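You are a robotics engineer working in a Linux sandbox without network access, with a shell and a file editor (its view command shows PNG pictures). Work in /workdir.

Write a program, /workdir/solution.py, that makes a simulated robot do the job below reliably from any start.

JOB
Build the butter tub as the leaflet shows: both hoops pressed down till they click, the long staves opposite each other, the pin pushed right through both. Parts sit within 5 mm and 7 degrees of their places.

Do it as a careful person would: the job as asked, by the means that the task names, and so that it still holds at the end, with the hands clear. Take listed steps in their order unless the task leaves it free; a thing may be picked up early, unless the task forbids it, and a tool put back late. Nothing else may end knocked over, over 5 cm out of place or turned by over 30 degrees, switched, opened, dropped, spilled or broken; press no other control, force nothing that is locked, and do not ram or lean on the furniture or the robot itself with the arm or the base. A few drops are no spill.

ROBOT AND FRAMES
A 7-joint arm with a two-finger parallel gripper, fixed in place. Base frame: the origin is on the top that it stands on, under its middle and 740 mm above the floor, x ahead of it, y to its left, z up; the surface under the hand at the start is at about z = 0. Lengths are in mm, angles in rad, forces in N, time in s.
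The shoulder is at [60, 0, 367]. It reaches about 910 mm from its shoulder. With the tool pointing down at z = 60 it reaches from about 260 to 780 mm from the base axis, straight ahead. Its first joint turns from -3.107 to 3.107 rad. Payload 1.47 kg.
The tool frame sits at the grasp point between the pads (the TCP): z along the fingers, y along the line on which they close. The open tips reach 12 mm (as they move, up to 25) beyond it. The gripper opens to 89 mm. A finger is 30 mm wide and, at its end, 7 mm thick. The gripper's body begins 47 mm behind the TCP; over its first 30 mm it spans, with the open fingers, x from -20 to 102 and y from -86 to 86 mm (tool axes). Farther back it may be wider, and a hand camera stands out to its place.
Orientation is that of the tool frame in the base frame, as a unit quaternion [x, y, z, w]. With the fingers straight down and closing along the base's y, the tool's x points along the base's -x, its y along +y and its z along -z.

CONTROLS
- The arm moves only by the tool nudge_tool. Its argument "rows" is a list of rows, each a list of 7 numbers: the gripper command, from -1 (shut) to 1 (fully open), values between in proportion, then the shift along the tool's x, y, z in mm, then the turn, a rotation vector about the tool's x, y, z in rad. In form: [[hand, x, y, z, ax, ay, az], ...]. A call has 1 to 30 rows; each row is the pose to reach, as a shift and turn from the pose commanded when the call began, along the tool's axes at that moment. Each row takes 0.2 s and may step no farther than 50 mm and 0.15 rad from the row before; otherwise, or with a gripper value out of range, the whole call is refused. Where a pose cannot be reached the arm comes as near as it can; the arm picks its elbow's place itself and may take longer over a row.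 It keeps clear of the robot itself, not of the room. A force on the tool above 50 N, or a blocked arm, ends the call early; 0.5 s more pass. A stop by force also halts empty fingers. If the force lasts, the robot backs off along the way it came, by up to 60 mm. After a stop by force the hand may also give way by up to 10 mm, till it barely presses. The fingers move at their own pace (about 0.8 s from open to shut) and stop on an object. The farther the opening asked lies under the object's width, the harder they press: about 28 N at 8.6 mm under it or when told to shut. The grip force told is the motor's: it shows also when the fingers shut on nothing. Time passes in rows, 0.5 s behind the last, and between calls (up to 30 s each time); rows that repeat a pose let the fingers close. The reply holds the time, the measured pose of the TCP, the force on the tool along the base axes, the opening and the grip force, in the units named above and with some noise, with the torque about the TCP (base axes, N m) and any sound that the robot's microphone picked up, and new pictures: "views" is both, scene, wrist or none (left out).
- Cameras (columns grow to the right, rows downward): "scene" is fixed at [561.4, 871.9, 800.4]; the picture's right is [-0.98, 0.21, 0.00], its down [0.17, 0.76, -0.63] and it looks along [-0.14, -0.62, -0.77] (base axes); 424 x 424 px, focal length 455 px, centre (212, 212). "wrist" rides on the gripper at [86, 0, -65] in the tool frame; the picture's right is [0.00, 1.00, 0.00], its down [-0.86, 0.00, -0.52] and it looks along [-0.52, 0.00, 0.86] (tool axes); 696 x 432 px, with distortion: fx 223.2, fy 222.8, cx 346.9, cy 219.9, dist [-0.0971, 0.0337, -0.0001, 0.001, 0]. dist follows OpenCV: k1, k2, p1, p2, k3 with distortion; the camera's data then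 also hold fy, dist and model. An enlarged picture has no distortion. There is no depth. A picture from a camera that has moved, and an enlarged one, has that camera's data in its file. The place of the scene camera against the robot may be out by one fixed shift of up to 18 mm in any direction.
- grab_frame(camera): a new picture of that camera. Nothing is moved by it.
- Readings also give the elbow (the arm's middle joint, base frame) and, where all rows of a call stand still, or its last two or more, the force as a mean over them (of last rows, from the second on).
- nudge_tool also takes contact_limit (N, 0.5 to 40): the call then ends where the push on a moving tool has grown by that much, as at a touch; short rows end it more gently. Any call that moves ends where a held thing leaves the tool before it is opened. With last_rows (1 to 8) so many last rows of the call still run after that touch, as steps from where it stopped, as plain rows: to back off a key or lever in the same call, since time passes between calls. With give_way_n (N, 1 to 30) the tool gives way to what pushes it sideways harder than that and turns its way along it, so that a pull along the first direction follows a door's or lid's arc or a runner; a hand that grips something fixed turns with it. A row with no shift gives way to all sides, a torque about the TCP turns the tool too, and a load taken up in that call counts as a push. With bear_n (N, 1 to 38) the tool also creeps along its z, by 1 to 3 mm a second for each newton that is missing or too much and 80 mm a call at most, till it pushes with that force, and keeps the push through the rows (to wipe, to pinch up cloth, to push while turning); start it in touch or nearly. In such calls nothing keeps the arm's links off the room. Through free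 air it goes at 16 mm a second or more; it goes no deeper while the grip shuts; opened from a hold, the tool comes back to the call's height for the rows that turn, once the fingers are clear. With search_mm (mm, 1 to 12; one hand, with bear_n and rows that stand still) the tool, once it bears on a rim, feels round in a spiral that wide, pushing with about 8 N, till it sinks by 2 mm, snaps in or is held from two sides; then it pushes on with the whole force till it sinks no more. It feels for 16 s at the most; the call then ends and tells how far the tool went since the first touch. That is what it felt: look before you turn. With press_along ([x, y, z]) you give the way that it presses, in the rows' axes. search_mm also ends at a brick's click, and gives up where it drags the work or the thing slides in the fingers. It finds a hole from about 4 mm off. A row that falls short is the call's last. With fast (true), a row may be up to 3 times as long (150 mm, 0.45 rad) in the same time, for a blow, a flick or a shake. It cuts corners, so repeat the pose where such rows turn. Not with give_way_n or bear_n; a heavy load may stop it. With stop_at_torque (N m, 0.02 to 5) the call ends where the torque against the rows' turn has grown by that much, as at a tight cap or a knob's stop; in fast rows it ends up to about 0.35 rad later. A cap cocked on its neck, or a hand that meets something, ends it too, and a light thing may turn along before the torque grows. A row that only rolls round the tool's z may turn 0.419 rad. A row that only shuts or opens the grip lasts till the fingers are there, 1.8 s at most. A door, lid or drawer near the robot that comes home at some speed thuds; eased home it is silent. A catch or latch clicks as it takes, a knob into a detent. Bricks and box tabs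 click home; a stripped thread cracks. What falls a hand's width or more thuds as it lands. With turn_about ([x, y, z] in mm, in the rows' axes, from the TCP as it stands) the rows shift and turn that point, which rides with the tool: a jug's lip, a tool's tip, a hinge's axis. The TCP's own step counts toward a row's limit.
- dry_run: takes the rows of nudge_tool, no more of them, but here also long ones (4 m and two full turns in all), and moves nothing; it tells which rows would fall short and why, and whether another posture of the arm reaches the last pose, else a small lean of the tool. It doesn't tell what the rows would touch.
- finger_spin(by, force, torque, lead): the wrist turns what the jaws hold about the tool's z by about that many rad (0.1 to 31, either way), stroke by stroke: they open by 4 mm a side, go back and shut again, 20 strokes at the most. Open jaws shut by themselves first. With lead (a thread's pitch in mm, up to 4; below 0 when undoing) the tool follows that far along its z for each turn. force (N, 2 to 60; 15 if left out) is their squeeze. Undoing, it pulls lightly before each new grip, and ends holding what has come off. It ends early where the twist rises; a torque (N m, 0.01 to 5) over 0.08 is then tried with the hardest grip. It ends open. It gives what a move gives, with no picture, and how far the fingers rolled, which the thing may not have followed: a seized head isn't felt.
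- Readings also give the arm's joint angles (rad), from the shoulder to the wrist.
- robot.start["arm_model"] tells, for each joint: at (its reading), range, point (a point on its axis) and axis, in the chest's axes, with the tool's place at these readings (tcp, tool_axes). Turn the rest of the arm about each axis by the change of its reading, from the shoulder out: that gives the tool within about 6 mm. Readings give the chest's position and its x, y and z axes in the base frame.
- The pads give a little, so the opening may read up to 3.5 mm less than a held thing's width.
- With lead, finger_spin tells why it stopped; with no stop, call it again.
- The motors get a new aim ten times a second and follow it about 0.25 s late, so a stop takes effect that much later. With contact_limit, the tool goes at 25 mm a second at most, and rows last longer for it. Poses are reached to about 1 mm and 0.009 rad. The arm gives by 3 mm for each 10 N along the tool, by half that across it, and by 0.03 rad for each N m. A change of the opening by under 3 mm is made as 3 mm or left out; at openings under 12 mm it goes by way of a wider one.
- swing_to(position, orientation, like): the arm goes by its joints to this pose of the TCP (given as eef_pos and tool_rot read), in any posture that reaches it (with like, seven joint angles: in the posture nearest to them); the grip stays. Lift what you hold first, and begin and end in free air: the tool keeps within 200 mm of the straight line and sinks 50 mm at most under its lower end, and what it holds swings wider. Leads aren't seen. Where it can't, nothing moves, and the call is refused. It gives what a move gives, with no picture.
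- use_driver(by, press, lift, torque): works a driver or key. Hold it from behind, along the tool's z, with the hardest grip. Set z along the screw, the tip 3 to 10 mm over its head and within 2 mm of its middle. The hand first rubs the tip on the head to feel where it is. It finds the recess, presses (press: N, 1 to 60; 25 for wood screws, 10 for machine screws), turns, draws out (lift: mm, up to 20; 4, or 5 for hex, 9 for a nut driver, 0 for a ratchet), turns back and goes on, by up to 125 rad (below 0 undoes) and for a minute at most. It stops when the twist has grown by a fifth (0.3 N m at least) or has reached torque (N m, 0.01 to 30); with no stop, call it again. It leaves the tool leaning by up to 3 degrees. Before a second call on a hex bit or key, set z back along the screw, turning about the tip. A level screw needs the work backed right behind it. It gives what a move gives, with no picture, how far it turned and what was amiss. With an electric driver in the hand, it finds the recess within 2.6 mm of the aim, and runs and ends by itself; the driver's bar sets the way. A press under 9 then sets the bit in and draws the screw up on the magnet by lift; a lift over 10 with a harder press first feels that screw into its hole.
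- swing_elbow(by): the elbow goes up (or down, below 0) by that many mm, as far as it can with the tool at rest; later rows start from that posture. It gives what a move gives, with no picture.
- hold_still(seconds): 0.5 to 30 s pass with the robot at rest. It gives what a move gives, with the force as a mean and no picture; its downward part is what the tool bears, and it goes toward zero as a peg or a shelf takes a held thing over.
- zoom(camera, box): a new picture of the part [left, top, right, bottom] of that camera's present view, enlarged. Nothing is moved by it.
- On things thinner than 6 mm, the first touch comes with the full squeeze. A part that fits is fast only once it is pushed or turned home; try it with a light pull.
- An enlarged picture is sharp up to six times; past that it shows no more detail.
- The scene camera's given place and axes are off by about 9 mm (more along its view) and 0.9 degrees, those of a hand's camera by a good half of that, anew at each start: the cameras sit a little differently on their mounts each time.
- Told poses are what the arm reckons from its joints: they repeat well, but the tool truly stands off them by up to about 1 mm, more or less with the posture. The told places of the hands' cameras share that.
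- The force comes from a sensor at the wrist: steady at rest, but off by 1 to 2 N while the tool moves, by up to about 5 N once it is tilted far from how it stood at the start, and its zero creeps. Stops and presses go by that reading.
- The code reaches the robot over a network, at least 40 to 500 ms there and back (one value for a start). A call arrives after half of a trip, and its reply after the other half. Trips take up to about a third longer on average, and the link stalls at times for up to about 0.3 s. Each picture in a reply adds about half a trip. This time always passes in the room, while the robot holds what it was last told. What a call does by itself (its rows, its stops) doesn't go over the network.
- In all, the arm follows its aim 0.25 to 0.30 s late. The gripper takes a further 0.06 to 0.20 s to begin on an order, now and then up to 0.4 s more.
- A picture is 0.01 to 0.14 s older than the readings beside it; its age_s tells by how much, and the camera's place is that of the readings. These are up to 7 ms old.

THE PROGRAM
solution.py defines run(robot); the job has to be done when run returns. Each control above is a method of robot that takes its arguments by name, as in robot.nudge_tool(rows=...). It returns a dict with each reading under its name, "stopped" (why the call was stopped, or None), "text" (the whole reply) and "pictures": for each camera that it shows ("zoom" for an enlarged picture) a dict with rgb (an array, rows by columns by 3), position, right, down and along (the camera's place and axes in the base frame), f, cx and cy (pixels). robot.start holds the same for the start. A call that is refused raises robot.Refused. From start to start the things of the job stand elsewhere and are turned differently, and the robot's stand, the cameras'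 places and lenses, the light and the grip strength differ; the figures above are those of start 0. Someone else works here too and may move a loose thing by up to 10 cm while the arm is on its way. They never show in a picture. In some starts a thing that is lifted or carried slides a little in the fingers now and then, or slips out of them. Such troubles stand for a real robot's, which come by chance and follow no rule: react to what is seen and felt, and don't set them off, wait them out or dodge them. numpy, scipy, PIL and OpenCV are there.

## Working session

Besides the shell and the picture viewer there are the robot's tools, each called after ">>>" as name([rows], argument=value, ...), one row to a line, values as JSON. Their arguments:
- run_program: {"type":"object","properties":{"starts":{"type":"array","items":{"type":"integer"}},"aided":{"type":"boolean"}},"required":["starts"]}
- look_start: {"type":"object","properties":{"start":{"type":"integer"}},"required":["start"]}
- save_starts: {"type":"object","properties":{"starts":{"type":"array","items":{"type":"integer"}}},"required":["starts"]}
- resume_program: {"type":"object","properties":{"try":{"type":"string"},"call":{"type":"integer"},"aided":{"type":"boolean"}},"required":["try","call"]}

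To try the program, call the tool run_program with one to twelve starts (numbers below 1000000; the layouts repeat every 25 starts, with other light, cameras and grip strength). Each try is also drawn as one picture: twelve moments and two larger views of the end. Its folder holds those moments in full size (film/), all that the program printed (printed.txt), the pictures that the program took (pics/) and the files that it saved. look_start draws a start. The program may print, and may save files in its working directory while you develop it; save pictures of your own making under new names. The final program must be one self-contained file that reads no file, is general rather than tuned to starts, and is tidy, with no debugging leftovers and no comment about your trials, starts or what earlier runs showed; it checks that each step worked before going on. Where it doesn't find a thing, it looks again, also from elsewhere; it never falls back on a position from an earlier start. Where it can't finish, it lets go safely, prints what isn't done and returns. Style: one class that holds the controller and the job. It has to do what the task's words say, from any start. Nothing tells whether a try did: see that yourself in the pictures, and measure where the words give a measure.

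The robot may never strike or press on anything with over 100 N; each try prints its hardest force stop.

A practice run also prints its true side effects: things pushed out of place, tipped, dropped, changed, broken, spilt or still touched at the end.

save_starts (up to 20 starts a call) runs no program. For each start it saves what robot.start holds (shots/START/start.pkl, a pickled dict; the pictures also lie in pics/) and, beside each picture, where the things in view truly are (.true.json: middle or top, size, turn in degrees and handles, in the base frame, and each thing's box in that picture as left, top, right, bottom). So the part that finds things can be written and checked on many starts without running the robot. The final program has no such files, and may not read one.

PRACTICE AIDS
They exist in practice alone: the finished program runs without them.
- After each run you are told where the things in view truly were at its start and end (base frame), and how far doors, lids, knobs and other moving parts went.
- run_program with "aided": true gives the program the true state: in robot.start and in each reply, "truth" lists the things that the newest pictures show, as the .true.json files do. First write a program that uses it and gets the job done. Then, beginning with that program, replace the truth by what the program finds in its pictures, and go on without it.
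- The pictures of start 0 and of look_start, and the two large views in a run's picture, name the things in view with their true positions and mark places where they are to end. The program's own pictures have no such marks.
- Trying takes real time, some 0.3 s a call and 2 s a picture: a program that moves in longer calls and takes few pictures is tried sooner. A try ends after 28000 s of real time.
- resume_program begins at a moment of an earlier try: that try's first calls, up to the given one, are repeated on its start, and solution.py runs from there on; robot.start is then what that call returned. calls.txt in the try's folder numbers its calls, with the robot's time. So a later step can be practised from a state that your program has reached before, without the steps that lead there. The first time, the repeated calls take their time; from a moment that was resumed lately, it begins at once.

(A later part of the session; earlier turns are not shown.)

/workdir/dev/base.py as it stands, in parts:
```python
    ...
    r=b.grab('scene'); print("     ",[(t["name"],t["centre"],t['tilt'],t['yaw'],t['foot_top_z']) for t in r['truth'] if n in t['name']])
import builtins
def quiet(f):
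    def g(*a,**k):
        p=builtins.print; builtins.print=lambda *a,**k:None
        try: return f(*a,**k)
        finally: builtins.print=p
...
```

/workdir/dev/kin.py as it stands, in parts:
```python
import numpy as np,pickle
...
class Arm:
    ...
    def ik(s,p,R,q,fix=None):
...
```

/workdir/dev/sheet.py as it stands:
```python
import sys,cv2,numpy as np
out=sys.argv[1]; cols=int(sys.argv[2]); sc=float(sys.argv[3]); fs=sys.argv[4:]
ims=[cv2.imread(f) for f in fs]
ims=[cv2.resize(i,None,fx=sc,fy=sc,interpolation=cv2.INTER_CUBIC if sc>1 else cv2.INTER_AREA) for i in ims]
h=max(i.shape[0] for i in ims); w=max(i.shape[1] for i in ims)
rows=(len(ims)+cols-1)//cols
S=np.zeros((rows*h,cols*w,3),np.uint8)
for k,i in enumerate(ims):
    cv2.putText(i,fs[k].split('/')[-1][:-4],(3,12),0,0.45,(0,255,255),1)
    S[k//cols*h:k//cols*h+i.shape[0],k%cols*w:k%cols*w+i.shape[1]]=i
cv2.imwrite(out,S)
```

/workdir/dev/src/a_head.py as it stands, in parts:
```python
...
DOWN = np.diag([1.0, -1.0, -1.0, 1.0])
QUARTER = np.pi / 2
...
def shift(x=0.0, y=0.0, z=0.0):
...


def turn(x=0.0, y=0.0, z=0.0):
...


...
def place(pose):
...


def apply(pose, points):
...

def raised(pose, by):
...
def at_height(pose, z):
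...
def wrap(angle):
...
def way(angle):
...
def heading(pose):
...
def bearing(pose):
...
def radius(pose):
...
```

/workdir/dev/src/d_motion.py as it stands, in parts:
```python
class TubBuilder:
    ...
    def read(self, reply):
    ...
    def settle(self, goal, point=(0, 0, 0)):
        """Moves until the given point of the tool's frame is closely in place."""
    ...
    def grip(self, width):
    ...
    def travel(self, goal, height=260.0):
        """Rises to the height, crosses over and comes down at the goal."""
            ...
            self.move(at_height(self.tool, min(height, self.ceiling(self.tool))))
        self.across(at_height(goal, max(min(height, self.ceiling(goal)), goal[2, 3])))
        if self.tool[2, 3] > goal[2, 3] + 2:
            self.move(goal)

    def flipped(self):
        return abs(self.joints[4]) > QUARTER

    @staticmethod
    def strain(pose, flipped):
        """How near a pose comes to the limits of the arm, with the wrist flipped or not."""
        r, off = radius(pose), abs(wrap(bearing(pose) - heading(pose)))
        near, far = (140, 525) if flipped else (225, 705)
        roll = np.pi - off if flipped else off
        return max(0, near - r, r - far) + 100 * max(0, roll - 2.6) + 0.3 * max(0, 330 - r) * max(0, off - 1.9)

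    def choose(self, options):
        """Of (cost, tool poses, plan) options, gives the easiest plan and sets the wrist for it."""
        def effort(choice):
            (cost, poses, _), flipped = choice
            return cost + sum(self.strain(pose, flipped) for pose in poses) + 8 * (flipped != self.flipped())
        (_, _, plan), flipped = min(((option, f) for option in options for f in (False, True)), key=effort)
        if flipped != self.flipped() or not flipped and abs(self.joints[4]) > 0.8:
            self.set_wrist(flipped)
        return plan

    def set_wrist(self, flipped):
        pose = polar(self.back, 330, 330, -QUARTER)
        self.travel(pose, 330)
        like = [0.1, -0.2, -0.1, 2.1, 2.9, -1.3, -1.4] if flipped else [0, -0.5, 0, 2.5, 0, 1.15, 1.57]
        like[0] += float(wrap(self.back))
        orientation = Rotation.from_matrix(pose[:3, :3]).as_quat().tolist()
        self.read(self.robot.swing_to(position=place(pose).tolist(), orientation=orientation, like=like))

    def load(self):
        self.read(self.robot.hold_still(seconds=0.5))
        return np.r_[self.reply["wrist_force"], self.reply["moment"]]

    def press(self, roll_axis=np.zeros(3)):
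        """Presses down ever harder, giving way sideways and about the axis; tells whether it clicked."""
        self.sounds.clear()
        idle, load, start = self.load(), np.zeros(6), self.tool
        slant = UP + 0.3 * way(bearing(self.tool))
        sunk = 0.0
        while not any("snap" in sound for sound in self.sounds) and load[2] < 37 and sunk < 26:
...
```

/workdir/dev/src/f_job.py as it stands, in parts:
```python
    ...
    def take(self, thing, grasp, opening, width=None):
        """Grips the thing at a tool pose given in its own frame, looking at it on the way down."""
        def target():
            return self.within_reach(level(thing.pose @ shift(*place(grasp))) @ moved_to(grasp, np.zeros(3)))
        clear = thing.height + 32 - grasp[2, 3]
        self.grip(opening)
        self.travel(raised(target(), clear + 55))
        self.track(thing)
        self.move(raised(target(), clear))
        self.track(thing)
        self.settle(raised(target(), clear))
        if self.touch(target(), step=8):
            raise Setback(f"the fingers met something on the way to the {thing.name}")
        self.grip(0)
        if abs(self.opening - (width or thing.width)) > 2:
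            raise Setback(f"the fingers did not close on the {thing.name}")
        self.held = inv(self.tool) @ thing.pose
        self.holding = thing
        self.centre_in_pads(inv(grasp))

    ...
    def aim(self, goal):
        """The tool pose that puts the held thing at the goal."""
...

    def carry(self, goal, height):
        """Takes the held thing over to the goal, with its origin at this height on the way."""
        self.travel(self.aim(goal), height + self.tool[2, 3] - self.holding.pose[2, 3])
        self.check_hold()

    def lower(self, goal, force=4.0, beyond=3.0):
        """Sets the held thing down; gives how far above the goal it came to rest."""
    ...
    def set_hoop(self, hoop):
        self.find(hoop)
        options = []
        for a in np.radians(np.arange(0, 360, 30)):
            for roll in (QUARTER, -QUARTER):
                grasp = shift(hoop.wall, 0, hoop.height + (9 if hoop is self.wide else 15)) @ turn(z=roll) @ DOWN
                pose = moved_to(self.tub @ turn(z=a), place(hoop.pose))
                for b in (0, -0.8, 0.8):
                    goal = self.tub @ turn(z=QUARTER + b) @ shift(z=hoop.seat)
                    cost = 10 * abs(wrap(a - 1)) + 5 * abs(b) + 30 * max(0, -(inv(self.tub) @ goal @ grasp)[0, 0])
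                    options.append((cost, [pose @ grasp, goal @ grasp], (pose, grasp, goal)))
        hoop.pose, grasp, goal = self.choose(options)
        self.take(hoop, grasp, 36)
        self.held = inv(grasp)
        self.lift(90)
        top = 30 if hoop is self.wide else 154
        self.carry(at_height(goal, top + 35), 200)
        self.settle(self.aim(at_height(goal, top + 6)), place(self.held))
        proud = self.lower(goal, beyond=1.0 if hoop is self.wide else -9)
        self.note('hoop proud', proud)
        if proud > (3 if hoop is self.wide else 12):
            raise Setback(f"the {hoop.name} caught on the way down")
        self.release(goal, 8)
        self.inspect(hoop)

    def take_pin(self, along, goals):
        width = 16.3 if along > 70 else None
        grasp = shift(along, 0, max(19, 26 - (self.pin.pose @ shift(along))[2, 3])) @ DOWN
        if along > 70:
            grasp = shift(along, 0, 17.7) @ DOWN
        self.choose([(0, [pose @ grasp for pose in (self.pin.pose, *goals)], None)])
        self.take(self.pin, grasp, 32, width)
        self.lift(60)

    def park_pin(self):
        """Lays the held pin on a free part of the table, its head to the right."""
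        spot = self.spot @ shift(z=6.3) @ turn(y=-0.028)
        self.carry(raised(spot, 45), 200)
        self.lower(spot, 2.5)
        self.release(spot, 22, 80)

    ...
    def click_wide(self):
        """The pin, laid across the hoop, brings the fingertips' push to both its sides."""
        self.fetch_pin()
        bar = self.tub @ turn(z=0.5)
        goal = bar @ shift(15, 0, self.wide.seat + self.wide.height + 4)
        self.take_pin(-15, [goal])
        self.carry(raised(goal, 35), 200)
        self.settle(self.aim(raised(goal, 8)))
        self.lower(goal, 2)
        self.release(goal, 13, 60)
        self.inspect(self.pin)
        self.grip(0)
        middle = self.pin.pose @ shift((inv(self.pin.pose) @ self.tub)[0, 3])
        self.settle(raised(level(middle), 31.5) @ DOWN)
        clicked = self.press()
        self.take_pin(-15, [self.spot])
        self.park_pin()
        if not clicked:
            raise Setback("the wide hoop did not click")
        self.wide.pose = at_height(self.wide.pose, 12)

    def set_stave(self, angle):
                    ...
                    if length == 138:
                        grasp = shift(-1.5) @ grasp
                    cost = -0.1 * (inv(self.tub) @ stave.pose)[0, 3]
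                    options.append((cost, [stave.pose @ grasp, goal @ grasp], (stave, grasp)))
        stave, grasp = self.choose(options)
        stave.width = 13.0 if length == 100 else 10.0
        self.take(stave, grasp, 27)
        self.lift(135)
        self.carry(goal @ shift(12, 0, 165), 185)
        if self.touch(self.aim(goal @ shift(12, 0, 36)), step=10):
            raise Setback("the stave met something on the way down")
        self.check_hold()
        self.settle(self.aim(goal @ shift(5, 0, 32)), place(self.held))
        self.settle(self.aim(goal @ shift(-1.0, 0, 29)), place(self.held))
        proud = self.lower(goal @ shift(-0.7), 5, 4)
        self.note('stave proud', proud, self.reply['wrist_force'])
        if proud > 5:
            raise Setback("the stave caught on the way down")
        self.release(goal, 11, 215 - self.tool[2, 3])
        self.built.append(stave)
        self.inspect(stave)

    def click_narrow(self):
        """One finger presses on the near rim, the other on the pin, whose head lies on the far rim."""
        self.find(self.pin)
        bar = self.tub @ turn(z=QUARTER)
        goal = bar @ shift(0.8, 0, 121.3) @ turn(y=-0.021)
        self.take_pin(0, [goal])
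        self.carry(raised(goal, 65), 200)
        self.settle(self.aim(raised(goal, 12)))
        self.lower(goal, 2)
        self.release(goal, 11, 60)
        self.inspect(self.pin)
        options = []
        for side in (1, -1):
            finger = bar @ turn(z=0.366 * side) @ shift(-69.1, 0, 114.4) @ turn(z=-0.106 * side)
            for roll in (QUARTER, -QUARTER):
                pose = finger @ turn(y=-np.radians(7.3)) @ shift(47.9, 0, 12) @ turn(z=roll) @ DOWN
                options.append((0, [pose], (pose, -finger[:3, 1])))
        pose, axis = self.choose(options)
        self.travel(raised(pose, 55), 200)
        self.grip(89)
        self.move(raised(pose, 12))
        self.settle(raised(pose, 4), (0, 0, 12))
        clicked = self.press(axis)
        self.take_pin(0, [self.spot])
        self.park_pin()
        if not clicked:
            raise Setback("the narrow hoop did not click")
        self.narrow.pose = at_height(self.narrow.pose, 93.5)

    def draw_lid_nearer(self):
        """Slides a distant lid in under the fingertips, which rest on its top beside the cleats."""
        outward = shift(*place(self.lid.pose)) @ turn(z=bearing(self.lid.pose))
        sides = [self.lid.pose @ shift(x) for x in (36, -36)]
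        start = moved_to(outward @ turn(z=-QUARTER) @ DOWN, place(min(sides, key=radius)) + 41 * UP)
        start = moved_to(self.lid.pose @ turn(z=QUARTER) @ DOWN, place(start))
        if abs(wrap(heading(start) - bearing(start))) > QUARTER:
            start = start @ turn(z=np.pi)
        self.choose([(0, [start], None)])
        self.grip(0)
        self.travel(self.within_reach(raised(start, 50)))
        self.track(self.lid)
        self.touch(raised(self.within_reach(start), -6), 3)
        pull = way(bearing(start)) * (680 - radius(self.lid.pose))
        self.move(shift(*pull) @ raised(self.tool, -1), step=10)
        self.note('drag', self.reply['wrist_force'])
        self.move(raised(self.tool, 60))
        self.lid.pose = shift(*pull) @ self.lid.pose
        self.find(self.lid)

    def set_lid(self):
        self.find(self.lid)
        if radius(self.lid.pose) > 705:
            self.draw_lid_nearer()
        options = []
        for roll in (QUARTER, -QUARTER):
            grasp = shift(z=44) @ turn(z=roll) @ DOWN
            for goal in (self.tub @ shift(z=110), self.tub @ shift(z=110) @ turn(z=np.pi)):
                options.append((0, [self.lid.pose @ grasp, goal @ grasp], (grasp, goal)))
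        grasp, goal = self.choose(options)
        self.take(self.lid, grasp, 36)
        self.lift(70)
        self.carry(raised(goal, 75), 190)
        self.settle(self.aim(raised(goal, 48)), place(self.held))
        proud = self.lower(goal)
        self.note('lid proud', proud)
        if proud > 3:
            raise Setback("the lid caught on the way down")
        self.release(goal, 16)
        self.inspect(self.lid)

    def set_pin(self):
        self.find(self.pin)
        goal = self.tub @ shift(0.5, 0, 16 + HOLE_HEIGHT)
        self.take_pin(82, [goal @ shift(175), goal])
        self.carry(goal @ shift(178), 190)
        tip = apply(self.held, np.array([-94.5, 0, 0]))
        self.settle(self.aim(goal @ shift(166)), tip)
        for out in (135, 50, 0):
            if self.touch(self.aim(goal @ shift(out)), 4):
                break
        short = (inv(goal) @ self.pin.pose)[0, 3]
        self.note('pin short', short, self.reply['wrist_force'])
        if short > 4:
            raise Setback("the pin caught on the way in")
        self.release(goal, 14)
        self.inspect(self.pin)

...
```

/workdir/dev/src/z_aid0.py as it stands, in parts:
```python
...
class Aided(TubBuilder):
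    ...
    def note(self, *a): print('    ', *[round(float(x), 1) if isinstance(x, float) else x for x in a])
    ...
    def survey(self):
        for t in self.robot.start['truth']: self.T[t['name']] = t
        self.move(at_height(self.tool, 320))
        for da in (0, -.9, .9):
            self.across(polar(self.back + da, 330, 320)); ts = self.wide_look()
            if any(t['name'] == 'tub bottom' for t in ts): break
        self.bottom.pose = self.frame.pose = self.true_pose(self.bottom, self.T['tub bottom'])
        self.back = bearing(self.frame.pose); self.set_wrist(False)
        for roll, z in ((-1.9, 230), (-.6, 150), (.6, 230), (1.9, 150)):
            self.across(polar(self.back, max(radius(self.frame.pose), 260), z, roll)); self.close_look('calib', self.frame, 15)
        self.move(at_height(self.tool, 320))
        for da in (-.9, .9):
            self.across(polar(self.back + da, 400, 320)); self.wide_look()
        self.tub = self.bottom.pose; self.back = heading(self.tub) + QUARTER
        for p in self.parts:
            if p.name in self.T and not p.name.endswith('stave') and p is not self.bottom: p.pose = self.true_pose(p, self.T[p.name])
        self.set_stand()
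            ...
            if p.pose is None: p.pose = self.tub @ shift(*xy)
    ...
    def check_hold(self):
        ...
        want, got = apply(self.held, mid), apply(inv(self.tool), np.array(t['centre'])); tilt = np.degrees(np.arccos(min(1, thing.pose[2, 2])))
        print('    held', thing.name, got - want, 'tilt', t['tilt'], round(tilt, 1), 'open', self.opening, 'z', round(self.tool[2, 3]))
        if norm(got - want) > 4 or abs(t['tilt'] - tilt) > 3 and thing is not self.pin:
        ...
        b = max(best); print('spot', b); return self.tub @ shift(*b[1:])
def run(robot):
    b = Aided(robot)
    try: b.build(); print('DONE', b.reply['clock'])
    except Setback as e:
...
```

```bash
cd /workdir && grep -v press runs/040_start27/printed.txt | cut -c1-150 | head -90; grep press runs/040_start27/printed.txt | cut -c1-100
```

```text
  flipped False
    held wide hoop [-0.95 -0.57  0.19] tilt 0 0.4 open 5.9 z 127
    held wide hoop [-0.46  0.02  0.77] tilt 1 0.1 open 5.9 z 102
     hoop proud 0.6
  ->  wide hoop (array([ 0.71,  0.71, -0.4 ]), 0, 0)
spot (np.float64(44.367544467966326), 220, 30)
  flipped False
    held locking pin [-0.03 -0.41  0.6 ] tilt 1 0.3 open 7.3 z 101
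    held locking pin [ 0.74  0.51 -0.16] tilt 1 0.2 open 7.3 z 99
  ->  locking pin (array([ 0.52,  0.38, -0.4 ]), -1, 0)
   !! heard: snap [390.2   6.1  71.1] [ 0.02  0.22  0.    2.74 -0.    0.16  1.89] 0.0
  flipped False
    held locking pin [ 0.76 -0.22 -0.1 ] tilt 20 0.0 open 7.3 z 123
    held locking pin [0.59 0.31 0.98] tilt 21 1.7 open 7.3 z 70
  flipped False
    held long stave [ 0.78 -0.07 14.6 ] tilt 1 0.1 open 10.0 z 268
EVENT slide long stave [ 0.78 -0.07 14.6 ] {'name': 'long stave', 'centre': [558.0, 78.0, 197.0], 'size': [51.0, 15.0, 138.0], 'yaw': -136.0, 'tilt': 
    held long stave [-0.26  0.73  0.41] tilt 0 0.3 open 10.5 z 321
    held long stave [-0.38  0.81 -0.1 ] tilt 1 0.3 open 10.0 z 192
     stave proud 0.4 [-0.1, 0.7, 1.0]
  ->  long stave (array([-0.05, -0.02,  0.  ]), -1, 0)
  flipped False
    held long stave [-0.28 -0.4  -0.01] tilt 0 0.3 open 10.0 z 268
    held long stave [-0.41 -0.12 -0.2 ] tilt 0 0.1 open 10.0 z 306
    held long stave [-0.01 -0.81 -0.28] tilt 1 0.6 open 10.0 z 177
     stave proud 0.2 [-0.2, 0.4, 0.7]
  ->  long stave (array([-0.05,  0.  ,  0.  ]), 0, 0)
  flipped False
    held short stave [ 0.81 -0.54  0.11] tilt 0 0.6 open 13.2 z 230
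    held short stave [ 0.46 -0.51 -0.6 ] tilt 0 0.3 open 13.2 z 267
    held short stave [ 0.33 -0.4   0.  ] tilt 0 0.2 open 13.2 z 138
     stave proud -0.2 [-0.3, -0.3, 0.9]
  ->  short stave (array([-0.76, -0.72,  0.  ]), -1, 0)
  flipped False
    held short stave [ 0.27 -0.73 -0.79] tilt 0 0.2 open 13.2 z 228
    held short stave [-0.06  0.28  4.81] tilt 1 0.2 open 13.2 z 268
EVENT slide short stave [-0.06  0.28  4.81] {'name': 'short stave', 'centre': [390.0, -64.0, 227.0], 'size': [51.0, 15.0, 100.0], 'yaw': 0.0, 'tilt': 
    held short stave [ 0.53 -0.08 -0.8 ] tilt 1 0.1 open 13.2 z 142
     stave proud -0.2 [-1.2, -0.7, 1.1]
  ->  short stave (array([-1.45,  1.  ,  0.  ]), 0, 0)
  flipped False
    held short stave [0.64 0.27 0.9 ] tilt 0 0.1 open 13.2 z 230
    held short stave [ 0.74 -0.15  0.1 ] tilt 0 0.1 open 13.2 z 267
    held short stave [ 1.09  0.3  -0.1 ] tilt 0 0.0 open 13.2 z 138
     stave proud 0.1 [-0.1, -0.1, 1.0]
  ->  short stave (array([-0.45, -0.  ,  0.  ]), 0, 0)
  flipped False
    held short stave [ 0.14  0.47 -0.3 ] tilt 0 0.2 open 13.2 z 229
    held short stave [-0.32 -0.07  0.71] tilt 0 0.4 open 13.2 z 266
    held short stave [-0.29 -0.17  4.3 ] tilt 0 0.2 open 13.2 z 138
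EVENT slide short stave [-0.29 -0.17  4.3 ] {'name': 'short stave', 'centre': [338.0, 58.0, 98.0], 'size': [51.0, 15.0, 100.0], 'yaw': -135.0, 'tilt':
     stave proud 0.3 [-0.6, -0.2, 1.3]
  ->  short stave (array([-1.47, -1.41,  0.  ]), 0, 0)
  flipped False
    held short stave [-0.11  0.07  0.11] tilt 0 0.3 open 13.2 z 230
    held short stave [-0.45 -0.2   0.7 ] tilt 0 0.2 open 13.2 z 268
    held short stave [-0.2   0.15 -0.39] tilt 1 0.4 open 13.2 z 138
     stave proud -0.1 [-0.6, -0.2, 0.8]
  ->  short stave (array([-0.45, -0.  ,  0.  ]), 0, 0)
  flipped False
    held short stave [ 0.63  0.4  -1.5 ] tilt 0 0.0 open 13.2 z 227
    held short stave [0.77 0.26 0.3 ] tilt 0 0.2 open 13.2 z 267
    held short stave [ 0.54 -0.04 -0.2 ] tilt 1 0.2 open 13.2 z 137
     stave proud 5.8 [-1.1, 0.3, 2.2]
the stave caught on the way down
FAILED holding
[{'name': 'long stave', 'centre': [432.0, 49.0, 85.0], 'size': [51.0, 15.0, 138.0], 'yaw': 135.0, 'tilt': 0, 'foot_top_z': [16.0, 154.0]}, {'name': 's
     press 74.9 [-0.1   0.1  -0.2  -0.01  0.01  0.01]
     press 73.8 [ 0.   -0.1  -0.2   0.01  0.02  0.  ]
     press 72.7 [-0.7  -0.2   2.7   0.03 -0.01  0.  ]
     press 72.6 [-0.9  -1.2   4.9  -0.01 -0.03  0.  ]
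     press 72.4 [-0.7   0.    9.4   0.02  0.01  0.  ]
     press 72.3 [-0.5   0.4  11.6  -0.01 -0.01  0.  ]
     press 72.0 [-1.3  -1.2  16.3  -0.02  0.01  0.  ]
     press 71.1 [-0.5   0.4  18.3  -0.02 -0.01 -0.01]
```

```bash
cd /workdir && cut -c1-200 runs/040_start28/printed.txt | grep -v press | head -30; python - <<'E'
import pickle,numpy as np
np.set_printoptions(precision=2,suppress=True,linewidth=170)
d=pickle.load(open('runs/040_start28/log.pkl','rb'))
print(d['start']['arm_model']['range'])
for l in d['log']: print(l['kind'],l['name'],l['tool'][:3,3],l['joints'],l['pic']['rgb'].shape,l['pic']['f'],l['pic']['cx'],l['tool'][:3,:3].T@l['pic']['along'],l['eef'])
E
```

```text
  flipped False
    held wide hoop [-0.04 -0.49  1.12] tilt 1 0.1 open 6.1 z 127
    held wide hoop [-0.36 -0.69  0.39] tilt 1 0.3 open 6.1 z 102
     hoop proud 0.2
  ->  wide hoop (array([ 0.71,  0.71, -0.4 ]), 0, 0)
spot (np.float64(41.37753208958672), 220, 10)
  flipped False
    held locking pin [ 0.57 -1.15 -0.  ] tilt 1 0.3 open 7.2 z 101
    held locking pin [ 0.02 -0.84 -0.39] tilt 1 0.2 open 7.2 z 100
  ->  locking pin (array([ 0.52,  0.38, -0.4 ]), 0, 0)
   !! heard: snap [285.2 -99.5  71. ] [-0.71  0.08  0.19  3.01 -0.32  0.04  1.64] 0.0
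  flipped False
    held locking pin [-0.69 -0.32  1.02] tilt 1 0.3 open 7.2 z 123
   !! out of reach, approached as far as the arm can: row 3 (row 3: joint 1, 2 at its end (1 is at the shoulder); short by 11.0 mm and 0.0 rad) [ 147.5 -251.5  139.6] [-3.06  2.05  1.65  2.84 -1.68  2
the arm did not get where it should
FAILED holding
[{'name': 'long stave', 'centre': [559.0, 129.0, 77.0], 'size': [51.0, 15.0, 138.0], 'yaw': -138.0, 'tilt': 0, 'foot_top_z': [8.0, 146.0]}, {'name': 'short stave', 'centre': [499.0, 195.0, 58.0], 'siz
[[-3.05433, 3.05433], [-2.02458, 2.05949], [-3.05433, 3.05433], [-0.05236, 3.15905], [-3.05433, 3.05433], [-1.65806, 3.10669], [-3.05433, 3.05433]]
wide None [386.5 -46.2 319.9] [-0.89 -0.61  0.66  2.49  0.38  1.18 -0.34] (432, 696, 3) 223.2 346.9 [-0.52 -0.    0.86] None
calib frame [ 296.8 -105.9  230.2] [-0.49 -0.63  0.07  2.88  0.06  0.89  1.85] (434, 696, 3) 517.9 310.4 [-0.52  0.    0.85] None
calib frame [ 298.7 -104.8  149.6] [-0.26 -0.34 -0.2   2.98 -0.13  0.5   0.69] (434, 696, 3) 377.1 357.0 [-0.52 -0.    0.86] None
calib frame [ 296.7 -105.   230.2] [-0.04 -0.68 -0.41  2.88 -0.32  0.92 -0.35] (434, 696, 3) 415.2 368.8 [-0.52 -0.    0.86] None
calib frame [ 297.4 -106.1  149.9] [ 0.23 -0.43 -0.79  2.95 -0.57  0.58 -1.5 ] (434, 696, 3) 311.7 361.8 [-0.52  0.    0.86] None
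wide None [ 159.9 -387.   319.5] [-0.56 -0.29 -0.7   2.29 -0.21  1.09  0.18] (432, 696, 3) 223.2 346.9 [-0.52  0.    0.86] None
wide None [412.1 186.7 317.8] [ 0.33 -0.23  0.16  2.31  0.03  1.06 -0.02] (432, 696, 3) 223.2 346.9 [-0.52 -0.    0.86] None
find wide hoop [ 135.1 -227.8  170.2] [-1.54 -0.55  0.38  3.02  0.31  0.66  1.36] (432, 696, 3) 223.2 346.9 [-0.52  0.    0.86] None
found wide hoop [ 135.1 -227.8  170.2] [-1.54 -0.55  0.38  3.02  0.31  0.66  1.36] (434, 696, 3) 521.8 348.1 [-0.52  0.    0.86] None
track wide hoop [ 152.2 -295.1  115.4] [-1.7  -0.02  0.44  2.82  0.02  0.34  1.6 ] (434, 696, 3) 452.7 156.2 [-0.52 -0.    0.86] None
track wide hoop [ 152.6 -295.1   59.5] [-1.61  0.26  0.23  2.78 -0.5   0.12  1.98] (434, 696, 3) 359.7 128.9 [-0.52  0.    0.86] None
held wide hoop [ 153.1 -294.7  127.1] [-1.81 -0.07  0.57  2.82  0.11  0.38  1.54] (434, 696, 3) 282.1 155.8 [-0.52  0.    0.85] None
held wide hoop [ 332.2 -149.1  101.7] [-1.71  0.13  1.11  2.81 -0.41  0.3   2.15] (434, 696, 3) 282.1 155.8 [-0.52  0.    0.86] None
inspect wide hoop [ 332.4 -148.   119.8] [-1.58 -0.07  1.12  2.81  0.17  0.36  1.73] (434, 696, 3) 435.9 153.5 [-0.52  0.    0.86] None
find locking pin [ 166.5 -378.6  170.3] [-1.78  0.04  0.48  2.52 -0.03  0.59  1.6 ] (432, 696, 3) 223.2 346.9 [-0.52 -0.    0.86] None
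found locking pin [ 166.5 -378.6  170.3] [-1.78  0.04  0.48  2.52 -0.03  0.59  1.6 ] (434, 696, 3) 460.8 377.4 [-0.52 -0.    0.86] None
track locking pin [ 176.7 -367.   117.7] [-1.83  0.2   0.53  2.55 -0.23  0.43  1.26] (434, 696, 3) 331.7 348.2 [-0.52 -0.    0.86] None
track locking pin [ 176.  -366.9   62.3] [-1.68  0.39  0.33  2.52 -0.46  0.27  1.44] (434, 696, 3) 262.7 348.5 [-0.52 -0.    0.86] None
held locking pin [ 176.8 -366.7  101.2] [-1.78  0.26  0.47  2.55 -0.32  0.39  1.33] (434, 696, 3) 233.2 345.0 [-0.52 -0.    0.86] None
held locking pin [283.6 -98.6  99.8] [-1.09 -0.15  0.83  3.02  0.46  0.24  1.14] (434, 696, 3) 233.2 345.0 [-0.52  0.    0.86] None
inspect locking pin [283.6 -98.8 124.4] [-0.68 -0.27  0.34  3.04  0.24  0.38  1.29] (434, 696, 3) 306.3 344.7 [-0.52  0.    0.86] None
track locking pin [ 283.5 -100.1  141.8] [-0.76 -0.39  0.45  3.03  0.36  0.49  1.19] (434, 696, 3) 335.9 343.8 [-0.52 -0.    0.86] None
track locking pin [282.8 -99.9  85. ] [-0.93 -0.02  0.54  3.03  0.1   0.14  1.37] (434, 696, 3) 262.9 348.3 [-0.52 -0.    0.85] None
held locking pin [283.4 -99.6 123.3] [-2.45  0.9   1.69  2.93 -1.3   0.94  2.28] (434, 696, 3) 232.2 344.9 [-0.52  0.    0.86] None
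fail None [ 147.5 -251.5  139.6] [-3.06  2.05  1.65  2.84 -1.68  2.07  2.08] (432, 696, 3) 223.2 346.9 [-0.52  0.    0.85] None
```

```bash
cd /workdir && python - <<'E'
import sys; sys.path.insert(0,'dev')
import pickle,numpy as np
from kin import Arm
np.set_printoptions(precision=2,suppress=True,linewidth=170)
A=Arm(pickle.load(open('shots/0/start.pkl','rb')))
R=np.array([[0,-1,0],[-1,0,0],[0,0,-1.]])
for name,q0 in (('normal',[0,0,0,2.3,0,.8,1.57]),('flipped',[0,0,0,2.1,3.14,-1.1,-1.57])):
    print(name)
    for z in (26,60,100,150,230,330):
        o=[]
        for r in (140,200,240,300,350,400,450,500,525,550):
            q=A.ik(np.array([60+r,0,z]),R,q0,fix=2)
            o.append('   --     ' if q is None else '%.2f/%5.2f'%(q[3],q[5]))
        print(z,*o)
E
cat runs/040_start27/calls.txt | tail -8 | cut -c1-250
```

```text
normal
26 3.23/-0.56 3.08/-0.30 2.97/-0.18 2.79/-0.04 2.63/ 0.07 2.46/ 0.17 2.28/ 0.28 2.08/ 0.38 1.98/ 0.44 1.87/ 0.49
60 3.33/-0.22 3.15/-0.09 3.02/-0.01 2.83/ 0.09 2.66/ 0.18 2.49/ 0.26 2.30/ 0.35 2.11/ 0.45 2.00/ 0.50 1.89/ 0.55
100 3.42/ 0.45 3.19/ 0.23 3.05/ 0.22 2.85/ 0.26 2.68/ 0.31 2.50/ 0.38 2.32/ 0.45 2.12/ 0.54 2.02/ 0.58 1.91/ 0.63
150 3.40/ 1.14 3.18/ 0.62 3.05/ 0.52 2.85/ 0.48 2.68/ 0.49 2.50/ 0.53 2.32/ 0.59 2.12/ 0.65 2.02/ 0.69 1.90/ 0.74
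230 3.18/ 1.43 3.05/ 1.07 2.94/ 0.93 2.77/ 0.82 2.61/ 0.79 2.44/ 0.79 2.26/ 0.81 2.07/ 0.86 1.96/ 0.89 1.85/ 0.92
330 2.87/ 1.62 2.79/ 1.40 2.71/ 1.28 2.57/ 1.17 2.43/ 1.12 2.28/ 1.10 2.10/ 1.10 1.91/ 1.13 1.81/ 1.15 1.69/ 1.18
flipped
26 2.82/ 0.06 2.62/-0.07 2.49/-0.16 2.27/-0.28 2.07/-0.39 1.86/-0.50 1.61/-0.62 1.31/-0.77 1.11/-0.87 0.84/-1.00
60 2.85/-0.08 2.65/-0.18 2.52/-0.25 2.30/-0.36 2.10/-0.45 1.88/-0.56 1.64/-0.67 1.34/-0.82 1.15/-0.91 0.90/-1.02
100 2.88/-0.25 2.67/-0.31 2.53/-0.37 2.31/-0.46 2.11/-0.54 1.90/-0.63 1.65/-0.74 1.36/-0.88 1.17/-0.96 0.93/-1.07
150 2.87/-0.48 2.67/-0.50 2.53/-0.53 2.31/-0.59 2.11/-0.66 1.90/-0.74 1.65/-0.84 1.35/-0.97 1.17/-1.05 0.92/-1.16
230 2.79/-0.83 2.60/-0.79 2.47/-0.79 2.25/-0.82 2.06/-0.86 1.84/-0.93 1.59/-1.01 1.29/-1.13 1.09/-1.21 0.80/-1.34
330 2.59/-1.18 2.42/-1.12 2.30/-1.10 2.10/-1.10 1.90/-1.13 1.69/-1.18 1.42/-1.26 1.07/-1.39 0.79/-1.51    --     
351 543.3 s nudge_tool
352 544.4 s nudge_tool
353 545.5 s nudge_tool
354 546.6 s nudge_tool
355 547.7 s nudge_tool
356 550.1 s nudge_tool
357 550.4 s grab_frame
358 550.9 s grab_frame
```

```bash
cd /workdir/dev/src && python - <<'E'
import re
s=open('d_motion.py').read()
a=s.index('    @staticmethod\n    def strain'); b=s.index('    def set_wrist')
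s=s[:a]+'''    @staticmethod
    def strain(pose, flipped):
        """How near a pose comes to the arm's limits, to a straight wrist and to the robot's own plate."""
        r, off = radius(pose), abs(wrap(bearing(pose) - heading(pose)))
        near, far, straight = (140, 510, 165) if flipped else (225, 705, 320)
        roll = np.pi - off if flipped else off
        bend = 0.0021 * (r - straight) + 0.003 * (pose[2, 3] - 26)
        hand = apply(pose, np.array([[100.0, 0, -46], [-50, 0, -60], [0, 45, -30], [0, -45, -30]]))
        plate = np.max([hand[:, 0] - 131, abs(hand[:, 1]) - 137, hand[:, 2] - 100], axis=0).min()
        return (max(0, near - r, r - far) * (3 if flipped else 1) + 100 * max(0, roll - 2.6)
                + 200 * max(0, 0.28 - bend) + 3 * max(0, 30 - plate))

    def choose(self, options):
        """Of (cost, tool poses, plan) options, gives the plan that is easiest on the arm."""
        def effort(option):
            cost, poses, _ = option
            sums = {self.flipped(): cost, not self.flipped(): cost + 12}
            for pose in poses:
                sums = {f: min(sums[f], sums[not f] + 12) + self.strain(pose, f) for f in sums}
            return min(sums.values())
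        return min(options, key=effort)[2]

    def prepare(self, *poses):
        """Sets the wrist, flipped or not, for work at these poses, and straightens a strayed elbow."""
        flipped = min((False, True), key=lambda f: sum(self.strain(pose, f) for pose in poses) + 12 * (f != self.flipped()))
        if flipped != self.flipped() or abs(self.joints[2]) > 1.0:
            self.set_wrist(flipped)

'''+s[b:]
open('d_motion.py','w').write(s)
s=open('f_job.py').read()
s=s.replace("        self.grip(opening)\n        self.travel(raised(target(), clear + 55))","        self.prepare(target())\n        self.grip(opening)\n        self.travel(raised(target(), clear + 55))")
s=s.replace('''    def carry(self, goal, height):
        """Takes the held thing over to the goal, with its origin at this height on the way."""
        self.travel(self.aim(goal), height + self.tool[2, 3] - self.holding.pose[2, 3])''','''    def carry(self, above, goal, height):
        """Takes the held thing to a pose above its goal, with its origin at this height on the way."""
        self.prepare(self.aim(goal))
        self.travel(self.aim(above), height + self.tool[2, 3] - self.holding.pose[2, 3])''')
s=s.replace("self.carry(at_height(goal, top + 35), 200)","self.carry(at_height(goal, top + 35), goal, 200)").replace("self.carry(raised(spot, 45), 200)","self.carry(raised(spot, 45), spot, 200)")
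s=s.replace("self.carry(raised(goal, 35), 200)","self.carry(raised(goal, 35), goal, 200)").replace("self.carry(goal @ shift(12, 0, 165), 185)","self.carry(goal @ shift(12, 0, 165), goal, 185)")
s=s.replace("self.carry(raised(goal, 65), 200)","self.carry(raised(goal, 65), goal, 200)").replace("self.carry(raised(goal, 75), 190)","self.carry(raised(goal, 75), goal, 190)").replace("self.carry(goal @ shift(178), 190)","self.prepare(self.aim(goal @ shift(178)), self.aim(goal))\n        self.travel(self.aim(goal @ shift(178)), 210)\n        self.check_hold()")
s=s.replace("        self.choose([(0, [pose @ grasp for pose in (self.pin.pose, *goals)], None)])\n","").replace("def take_pin(self, along, goals)","def take_pin(self, along)")
s=re.sub(r"self\.take_pin\((.*), \[.*\]\)",r"self.take_pin(\1)",s)
s=s.replace("        self.choose([(0, [start], None)])\n","        self.prepare(start)\n")
s=s.replace("        pose, axis = self.choose(options)\n","        pose, axis = self.choose(options)\n        self.prepare(pose)\n")
s=s.replace('''        self.settle(self.aim(goal @ shift(-1.0, 0, 29)), place(self.held))
        proud = self.lower(goal @ shift(-0.7), 5, 4)
''','''        self.settle(self.aim(goal @ shift(-0.5, 0, 29)), place(self.held))
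        proud = self.lower(goal, 5, 4)
        if proud > 1.5:
            self.note('first', proud, self.reply['wrist_force'])
            self.check_hold()
            proud = self.lower(goal, 10, 5)
''')
s=s.replace('''        bar = self.tub @ turn(z=0.5)
        goal = bar @ shift(15, 0, self.wide.seat + self.wide.height + 4)
''','''        goals = [self.tub @ turn(z=a) @ shift(15, 0, self.wide.seat + self.wide.height + 4) for a in (0.5, -0.5, 1.2)]
        goal = self.choose([(k, [raised(goal, 19) @ DOWN], goal) for k, goal in enumerate(goals)])
''')
s=s.replace('''        bar = self.tub @ turn(z=QUARTER)
''','''        bars = [self.tub @ turn(z=a * QUARTER) for a in (1, 0.5, 1.5, -0.5)]
        bar = self.choose([(k, [raised(bar, 140) @ DOWN], bar) for k, bar in enumerate(bars)])
''')
open('f_job.py','w').write(s)
s=open('z_aid0.py').read()
s=s.replace("    def choose(self, options):\n        plan = super().choose(options); print('  flipped', self.flipped()); return plan\n","    def set_wrist(self, f):\n        q = self.joints; super().set_wrist(f); print('  wrist', f, q, self.joints)\n")
s=s.replace("self.back = bearing(self.frame.pose); self.set_wrist(False)","self.back = bearing(self.frame.pose); self.set_wrist(False)")
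s=s.replace("self.opening, 'z', round(self.tool[2, 3]))","self.opening, 'z', round(self.tool[2, 3]), self.joints)")
s=s.replace("def run(robot):\n","""import builtins
LINES = []
def print(*a): LINES.append(' '.join(map(str, a)))
def run(robot):
""")
s+="    open('log.txt', 'w').write('\\n'.join(LINES) + '\\n'); builtins.print([l[:60] for l in LINES if l.startswith(('FAIL', 'DONE', 'CRASH'))])\n"
open('z_aid0.py','w').write(s)
E
cat a_head.py b_shapes.py d_motion.py e_eyes0.py f_job.py z_aid0.py > ../../solution.py && cd ../.. && python -c "import solution"
```

```text
(no output)
```

>>> run_program(starts=[28,29,30], aided=true)

```text
start 28: the program ran to its end; ended at 230 s after 150 calls; force stops 0; side effects: bt stave4 is still touched; picture: runs/041_start28/film.png
truly, at the start (base frame, mm): long stave middle [559.0, 129.0, 77.0], turned -138.0 degrees; short stave middle [499.0, 195.0, 58.0], turned -138.0 degrees; short stave middle [447.0, 149.0, 58.0], turned -138.0 degrees; short stave middle [395.0, 102.0, 58.0], turned -138.0 degrees; long stave middle [403.0, -12.0, 77.0], turned -138.0 degrees; short stave middle [342.0, 55.0, 58.0], turned -138.0 degrees; short stave middle [507.0, 82.0, 58.0], turned -138.0 degrees; short stave middle [455.0, 35.0, 58.0], turned -138.0 degrees; tub lid middle [740.0, 252.0, 17.0], turned -28.0 degrees; locking pin middle [166.0, -378.0, 22.0], turned -135.0 degrees; wide hoop middle [135.0, -228.0, 14.0], turned -148.0 degrees; narrow hoop middle [-54.0, -325.0, 10.0], turned -125.0 degrees; tub leaflet middle [553.0, -191.0, 133.0], turned -144.0 degrees; stave stand middle [450.0, 92.0, 11.0], turned -138.0 degrees; tub bottom middle [283.0, -99.0, 15.0], turned -135.0 degrees
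truly, at the end (base frame, mm): long stave middle [559.0, 129.0, 77.0], turned -138.0 degrees; short stave middle [499.0, 195.0, 58.0], turned -138.0 degrees; short stave middle [447.0, 149.0, 58.0], turned -138.0 degrees; short stave middle [395.0, 102.0, 58.0], turned -138.0 degrees; long stave middle [249.0, -142.0, 253.0], turned -52.0 degrees; short stave middle [342.0, 55.0, 58.0], turned -138.0 degrees; short stave middle [507.0, 82.0, 58.0], turned -138.0 degrees; short stave middle [455.0, 35.0, 58.0], turned -138.0 degrees; tub lid middle [740.0, 252.0, 17.0], turned -28.0 degrees; locking pin middle [134.0, -263.0, 7.0], turned -135.0 degrees; wide hoop middle [284.0, -99.0, 26.0], turned -119.0 degrees; narrow hoop middle [-54.0, -325.0, 10.0], turned -125.0 degrees; tub bottom middle [284.0, -99.0, 15.0], turned -135.0 degrees; tub leaflet middle [553.0, -191.0, 133.0], turned -144.0 degrees; pin rest middle [168.0, -375.0, 12.0], turned -135.0 degrees; stave stand middle [450.0, 92.0, 11.0], turned -138.0 degrees
['FAILED holding']

start 29: the program ran to its end; ended at 64 s after 44 calls; force stops 0; side effects: none; picture: runs/041_start29/film.png
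truly, at the start (base frame, mm): long stave middle [560.0, 216.0, 77.0], turned -120.0 degrees; short stave middle [482.0, 261.0, 58.0], turned -120.0 degrees; short stave middle [447.0, 200.0, 58.0], turned -120.0 degrees; short stave middle [412.0, 139.0, 58.0], turned -120.0 degrees; long stave middle [455.0, 34.0, 77.0], turned -120.0 degrees; short stave middle [377.0, 79.0, 58.0], turned -120.0 degrees; short stave middle [525.0, 155.0, 58.0], turned -120.0 degrees; short stave middle [490.0, 94.0, 58.0], turned -120.0 degrees; tub lid middle [641.0, 364.0, 17.0], turned 6.0 degrees; locking pin middle [190.0, -381.0, 7.0], turned 49.0 degrees; wide hoop middle [147.0, -153.0, 14.0], turned -149.0 degrees; pin rest middle [212.0, -269.0, 12.0], turned -135.0 degrees; tub leaflet middle [533.0, -115.0, 133.0], turned -130.0 degrees; juniper billet middle [241.0, -523.0, 28.0], turned -137.0 degrees; tub bottom middle [283.0, -28.0, 15.0], turned -135.0 degrees
truly, at the end (base frame, mm): long stave middle [560.0, 216.0, 77.0], turned -120.0 degrees; short stave middle [482.0, 261.0, 58.0], turned -120.0 degrees; short stave middle [447.0, 200.0, 58.0], turned -120.0 degrees; short stave middle [412.0, 139.0, 58.0], turned -120.0 degrees; long stave middle [455.0, 34.0, 77.0], turned -120.0 degrees; short stave middle [377.0, 79.0, 58.0], turned -120.0 degrees; short stave middle [525.0, 155.0, 58.0], turned -120.0 degrees; short stave middle [490.0, 94.0, 58.0], turned -120.0 degrees; tub lid middle [641.0, 364.0, 17.0], turned 6.0 degrees; locking pin middle [190.0, -381.0, 7.0], turned 49.0 degrees; wide hoop middle [211.0, -210.0, 17.0], turned -154.0 degrees; narrow hoop middle [-43.0, -240.0, 10.0], turned -156.0 degrees; pin rest middle [217.0, -275.0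, 12.0], turned -134.0 degrees; tub bottom middle [283.0, -28.0, 15.0], turned -135.0 degrees; juniper billet middle [241.0, -523.0, 28.0], turned -137.0 degrees; tub leaflet middle [533.0, -115.0, 133.0], turned -130.0 degrees
['FAILED holding']

start 30: the program ran to its end; ended at 209 s after 154 calls; force stops 0; side effects: bt stave4 is still touched; picture: runs/041_start30/film.png
truly, at the start (base frame, mm): long stave middle [502.0, 208.0, 77.0], turned -123.0 degrees; short stave middle [426.0, 257.0, 58.0], turned -123.0 degrees; short stave middle [388.0, 198.0, 58.0], turned -123.0 degrees; short stave middle [350.0, 139.0, 58.0], turned -123.0 degrees; long stave middle [388.0, 31.0, 77.0], turned -123.0 degrees; short stave middle [312.0, 80.0, 58.0], turned -123.0 degrees; short stave middle [464.0, 149.0, 58.0], turned -123.0 degrees; short stave middle [426.0, 90.0, 58.0], turned -123.0 degrees; tub lid middle [687.0, 229.0, 17.0], turned -95.0 degrees; locking pin middle [235.0, -335.0, 22.0], turned -140.0 degrees; wide hoop middle [146.0, -207.0, 14.0], turned -137.0 degrees; narrow hoop middle [-62.0, -295.0, 10.0], turned -161.0 degrees; tub leaflet middle [591.0, -196.0, 133.0], turned -134.0 degrees; stave stand middle [407.0, 144.0, 11.0], turned -123.0 degrees; tub bottom middle [283.0, -99.0, 15.0], turned -135.0 degrees
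truly, at the end (base frame, mm): long stave middle [502.0, 208.0, 77.0], turned -123.0 degrees; short stave middle [426.0, 257.0, 58.0], turned -123.0 degrees; short stave middle [388.0, 198.0, 58.0], turned -123.0 degrees; short stave middle [350.0, 139.0, 58.0], turned -123.0 degrees; long stave middle [250.0, -139.0, 255.0], turned -51.0 degrees; short stave middle [312.0, 80.0, 58.0], turned -123.0 degrees; short stave middle [464.0, 149.0, 58.0], turned -123.0 degrees; short stave middle [426.0, 90.0, 58.0], turned -123.0 degrees; tub lid middle [687.0, 229.0, 17.0], turned -95.0 degrees; locking pin middle [127.0, -267.0, 6.0], turned -135.0 degrees; wide hoop middle [282.0, -99.0, 26.0], turned -106.0 degrees; narrow hoop middle [-62.0, -295.0, 10.0], turned -161.0 degrees; tub bottom middle [282.0, -99.0, 15.0], turned -135.0 degrees; pin rest middle [238.0, -333.0, 12.0], turned -140.0 degrees; tub leaflet middle [591.0, -196.0, 133.0], turned -134.0 degrees; stave stand middle [407.0, 144.0, 11.0], turned -123.0 degrees
['FAILED holding']
```

```bash
cd /workdir && for s in 28 30 29; do grep -v press runs/041_start$s/log.txt | cut -c1-260 | head -n -1 | tail -12; echo; done
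```

```text
    held locking pin [ 0.46  0.01 -0.04] tilt 1 0.3 open 7.2 z 100 [-1.24  0.38  1.04  2.6   2.33 -0.47 -0.77]
  ->  locking pin (array([ 0.52,  0.38, -0.4 ]), 0, 0)
   !! heard: snap [283.8 -99.4  70.9] [-1.02  0.41  0.84  2.64  2.15 -0.37 -0.56] 0.0
  wrist True [-1.4   0.35  1.19  2.59  2.44 -0.52 -0.89] [-1.83  0.09  1.11  1.98  3.06 -1.12 -1.48]
    held locking pin [ 1.06  0.18 -0.04] tilt 0 0.2 open 7.2 z 123 [-1.4   0.34  1.19  2.59  2.46 -0.53 -0.9 ]
  wrist True [-1.4   0.34  1.19  2.59  2.46 -0.53 -0.9 ] [-1.84  0.08  1.11  1.99  3.06 -1.12 -1.48]
    held locking pin [ 0.71  0.17 -0.39] tilt 2 1.9 open 7.2 z 70 [-1.86  0.5   0.89  2.59  2.03 -0.47 -0.76]
  wrist True [-0.66  0.68  1.31  1.84  2.44 -1.2  -0.93] [-1.83  0.08  1.1   1.99  3.06 -1.12 -1.48]
    held long stave [ 0.02  0.17 -0.3 ] tilt 0 0.0 open 10.1 z 268 [-0.7   0.19  0.76  2.04  2.98 -0.96  2.54]
   !! out of reach, approached as far as the arm can: row 13 (row 13: the arm would meet the robot's body; short by 3.0 mm and 0.017 rad) [ 249.6 -140.7  309.9] [-2.2   0.84  2.15  2.44  2.44 -1.32  1.27] 10.1
the arm did not get where it should
FAILED holding

    held locking pin [0.34 0.65 0.48] tilt 0 0.1 open 7.2 z 99 [-1.24  0.38  1.04  2.61  2.33 -0.46 -0.75]
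  ->  locking pin (array([-0.16, -0.86, -0.4 ]), 0, 0)
   !! heard: snap [282.4 -98.2  71.3] [-1.02  0.41  0.85  2.64  2.15 -0.37 -0.56] 0.0
  wrist True [-1.41  0.35  1.2   2.6   2.44 -0.52 -0.89] [-1.81  0.08  1.08  1.98  3.06 -1.12 -1.48]
    held locking pin [ 0.34 -0.03 -0.2 ] tilt 21 0.2 open 7.2 z 123 [-1.43  0.35  1.22  2.6   2.44 -0.53 -0.89]
  wrist True [-1.43  0.35  1.22  2.6   2.44 -0.53 -0.89] [-1.84  0.08  1.11  1.99  3.06 -1.12 -1.48]
    held locking pin [ 0.01  0.33 -0.47] tilt 21 1.6 open 7.2 z 69 [-1.87  0.49  0.85  2.57  2.06 -0.45 -0.83]
  wrist True [-0.59  0.59  1.34  1.95  2.5  -1.14 -0.94] [-1.81  0.09  1.09  1.98  3.06 -1.12 -1.48]
    held long stave [ 0.22 -0.93  0.  ] tilt 0 0.0 open 9.9 z 268 [-0.7   0.15  0.87  2.1   3.   -0.95  2.39]
   !! out of reach, approached as far as the arm can: row 12 (row 12: the arm would meet the robot's body; short by 20.0 mm and 0.122 rad) [ 249.9 -138.8  311. ] [-2.23  0.8   2.15  2.43  2.48 -1.3   1.2 ] 9.9
the arm did not get where it should
FAILED holding

  wrist False [-0.52 -0.49 -0.24  2.51 -0.13  1.11  0.11] [-0.14 -0.48  0.01  2.49  0.01  1.13  1.56]
  wrist True [-0.42 -0.67 -0.81  2.99 -0.69  0.78  2.05] [-1.8   0.07  1.05  1.99  3.08 -1.11 -1.5 ]
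    held wide hoop [-2.86 -5.59 23.3 ] tilt 21 0.8 open 9.7 z 126 [-2.22  0.39  1.33  2.62  2.35 -0.56 -0.46]
EVENT slide wide hoop [-2.86 -5.59 23.3 ] {'name': 'wide hoop', 'centre': [152.0, -159.0, 79.0], 'size': [145.0, 145.0, 28.0], 'yaw': -151.0, 'tilt': 21, 'foot_top_z': [39.0, 119.0]}
   !! stopped in row 4: the held thing left the tool; the commanded pose is now the measured one [ 165.5 -221.7  245.4] [-2.77  0.56  1.99  2.49  2.52 -0.99 -0.6 ] 0.0
the wide hoop slipped out
FAILED holding
```

```bash
cd /workdir && ls runs/041_start28/film | tail -4; ls runs/041_start28/pics | tail -3; python dev/sheet.py dev/o.png 3 1 $(ls runs/041_start28/film/*.png | tail -2) $(ls runs/041_start28/pics/*scene.png | tail -1)
```

```text
08_159s.png
09_179s.png
10_211s.png
11_230s.png
178_wrist.png
179_scene.json
179_scene.png
```

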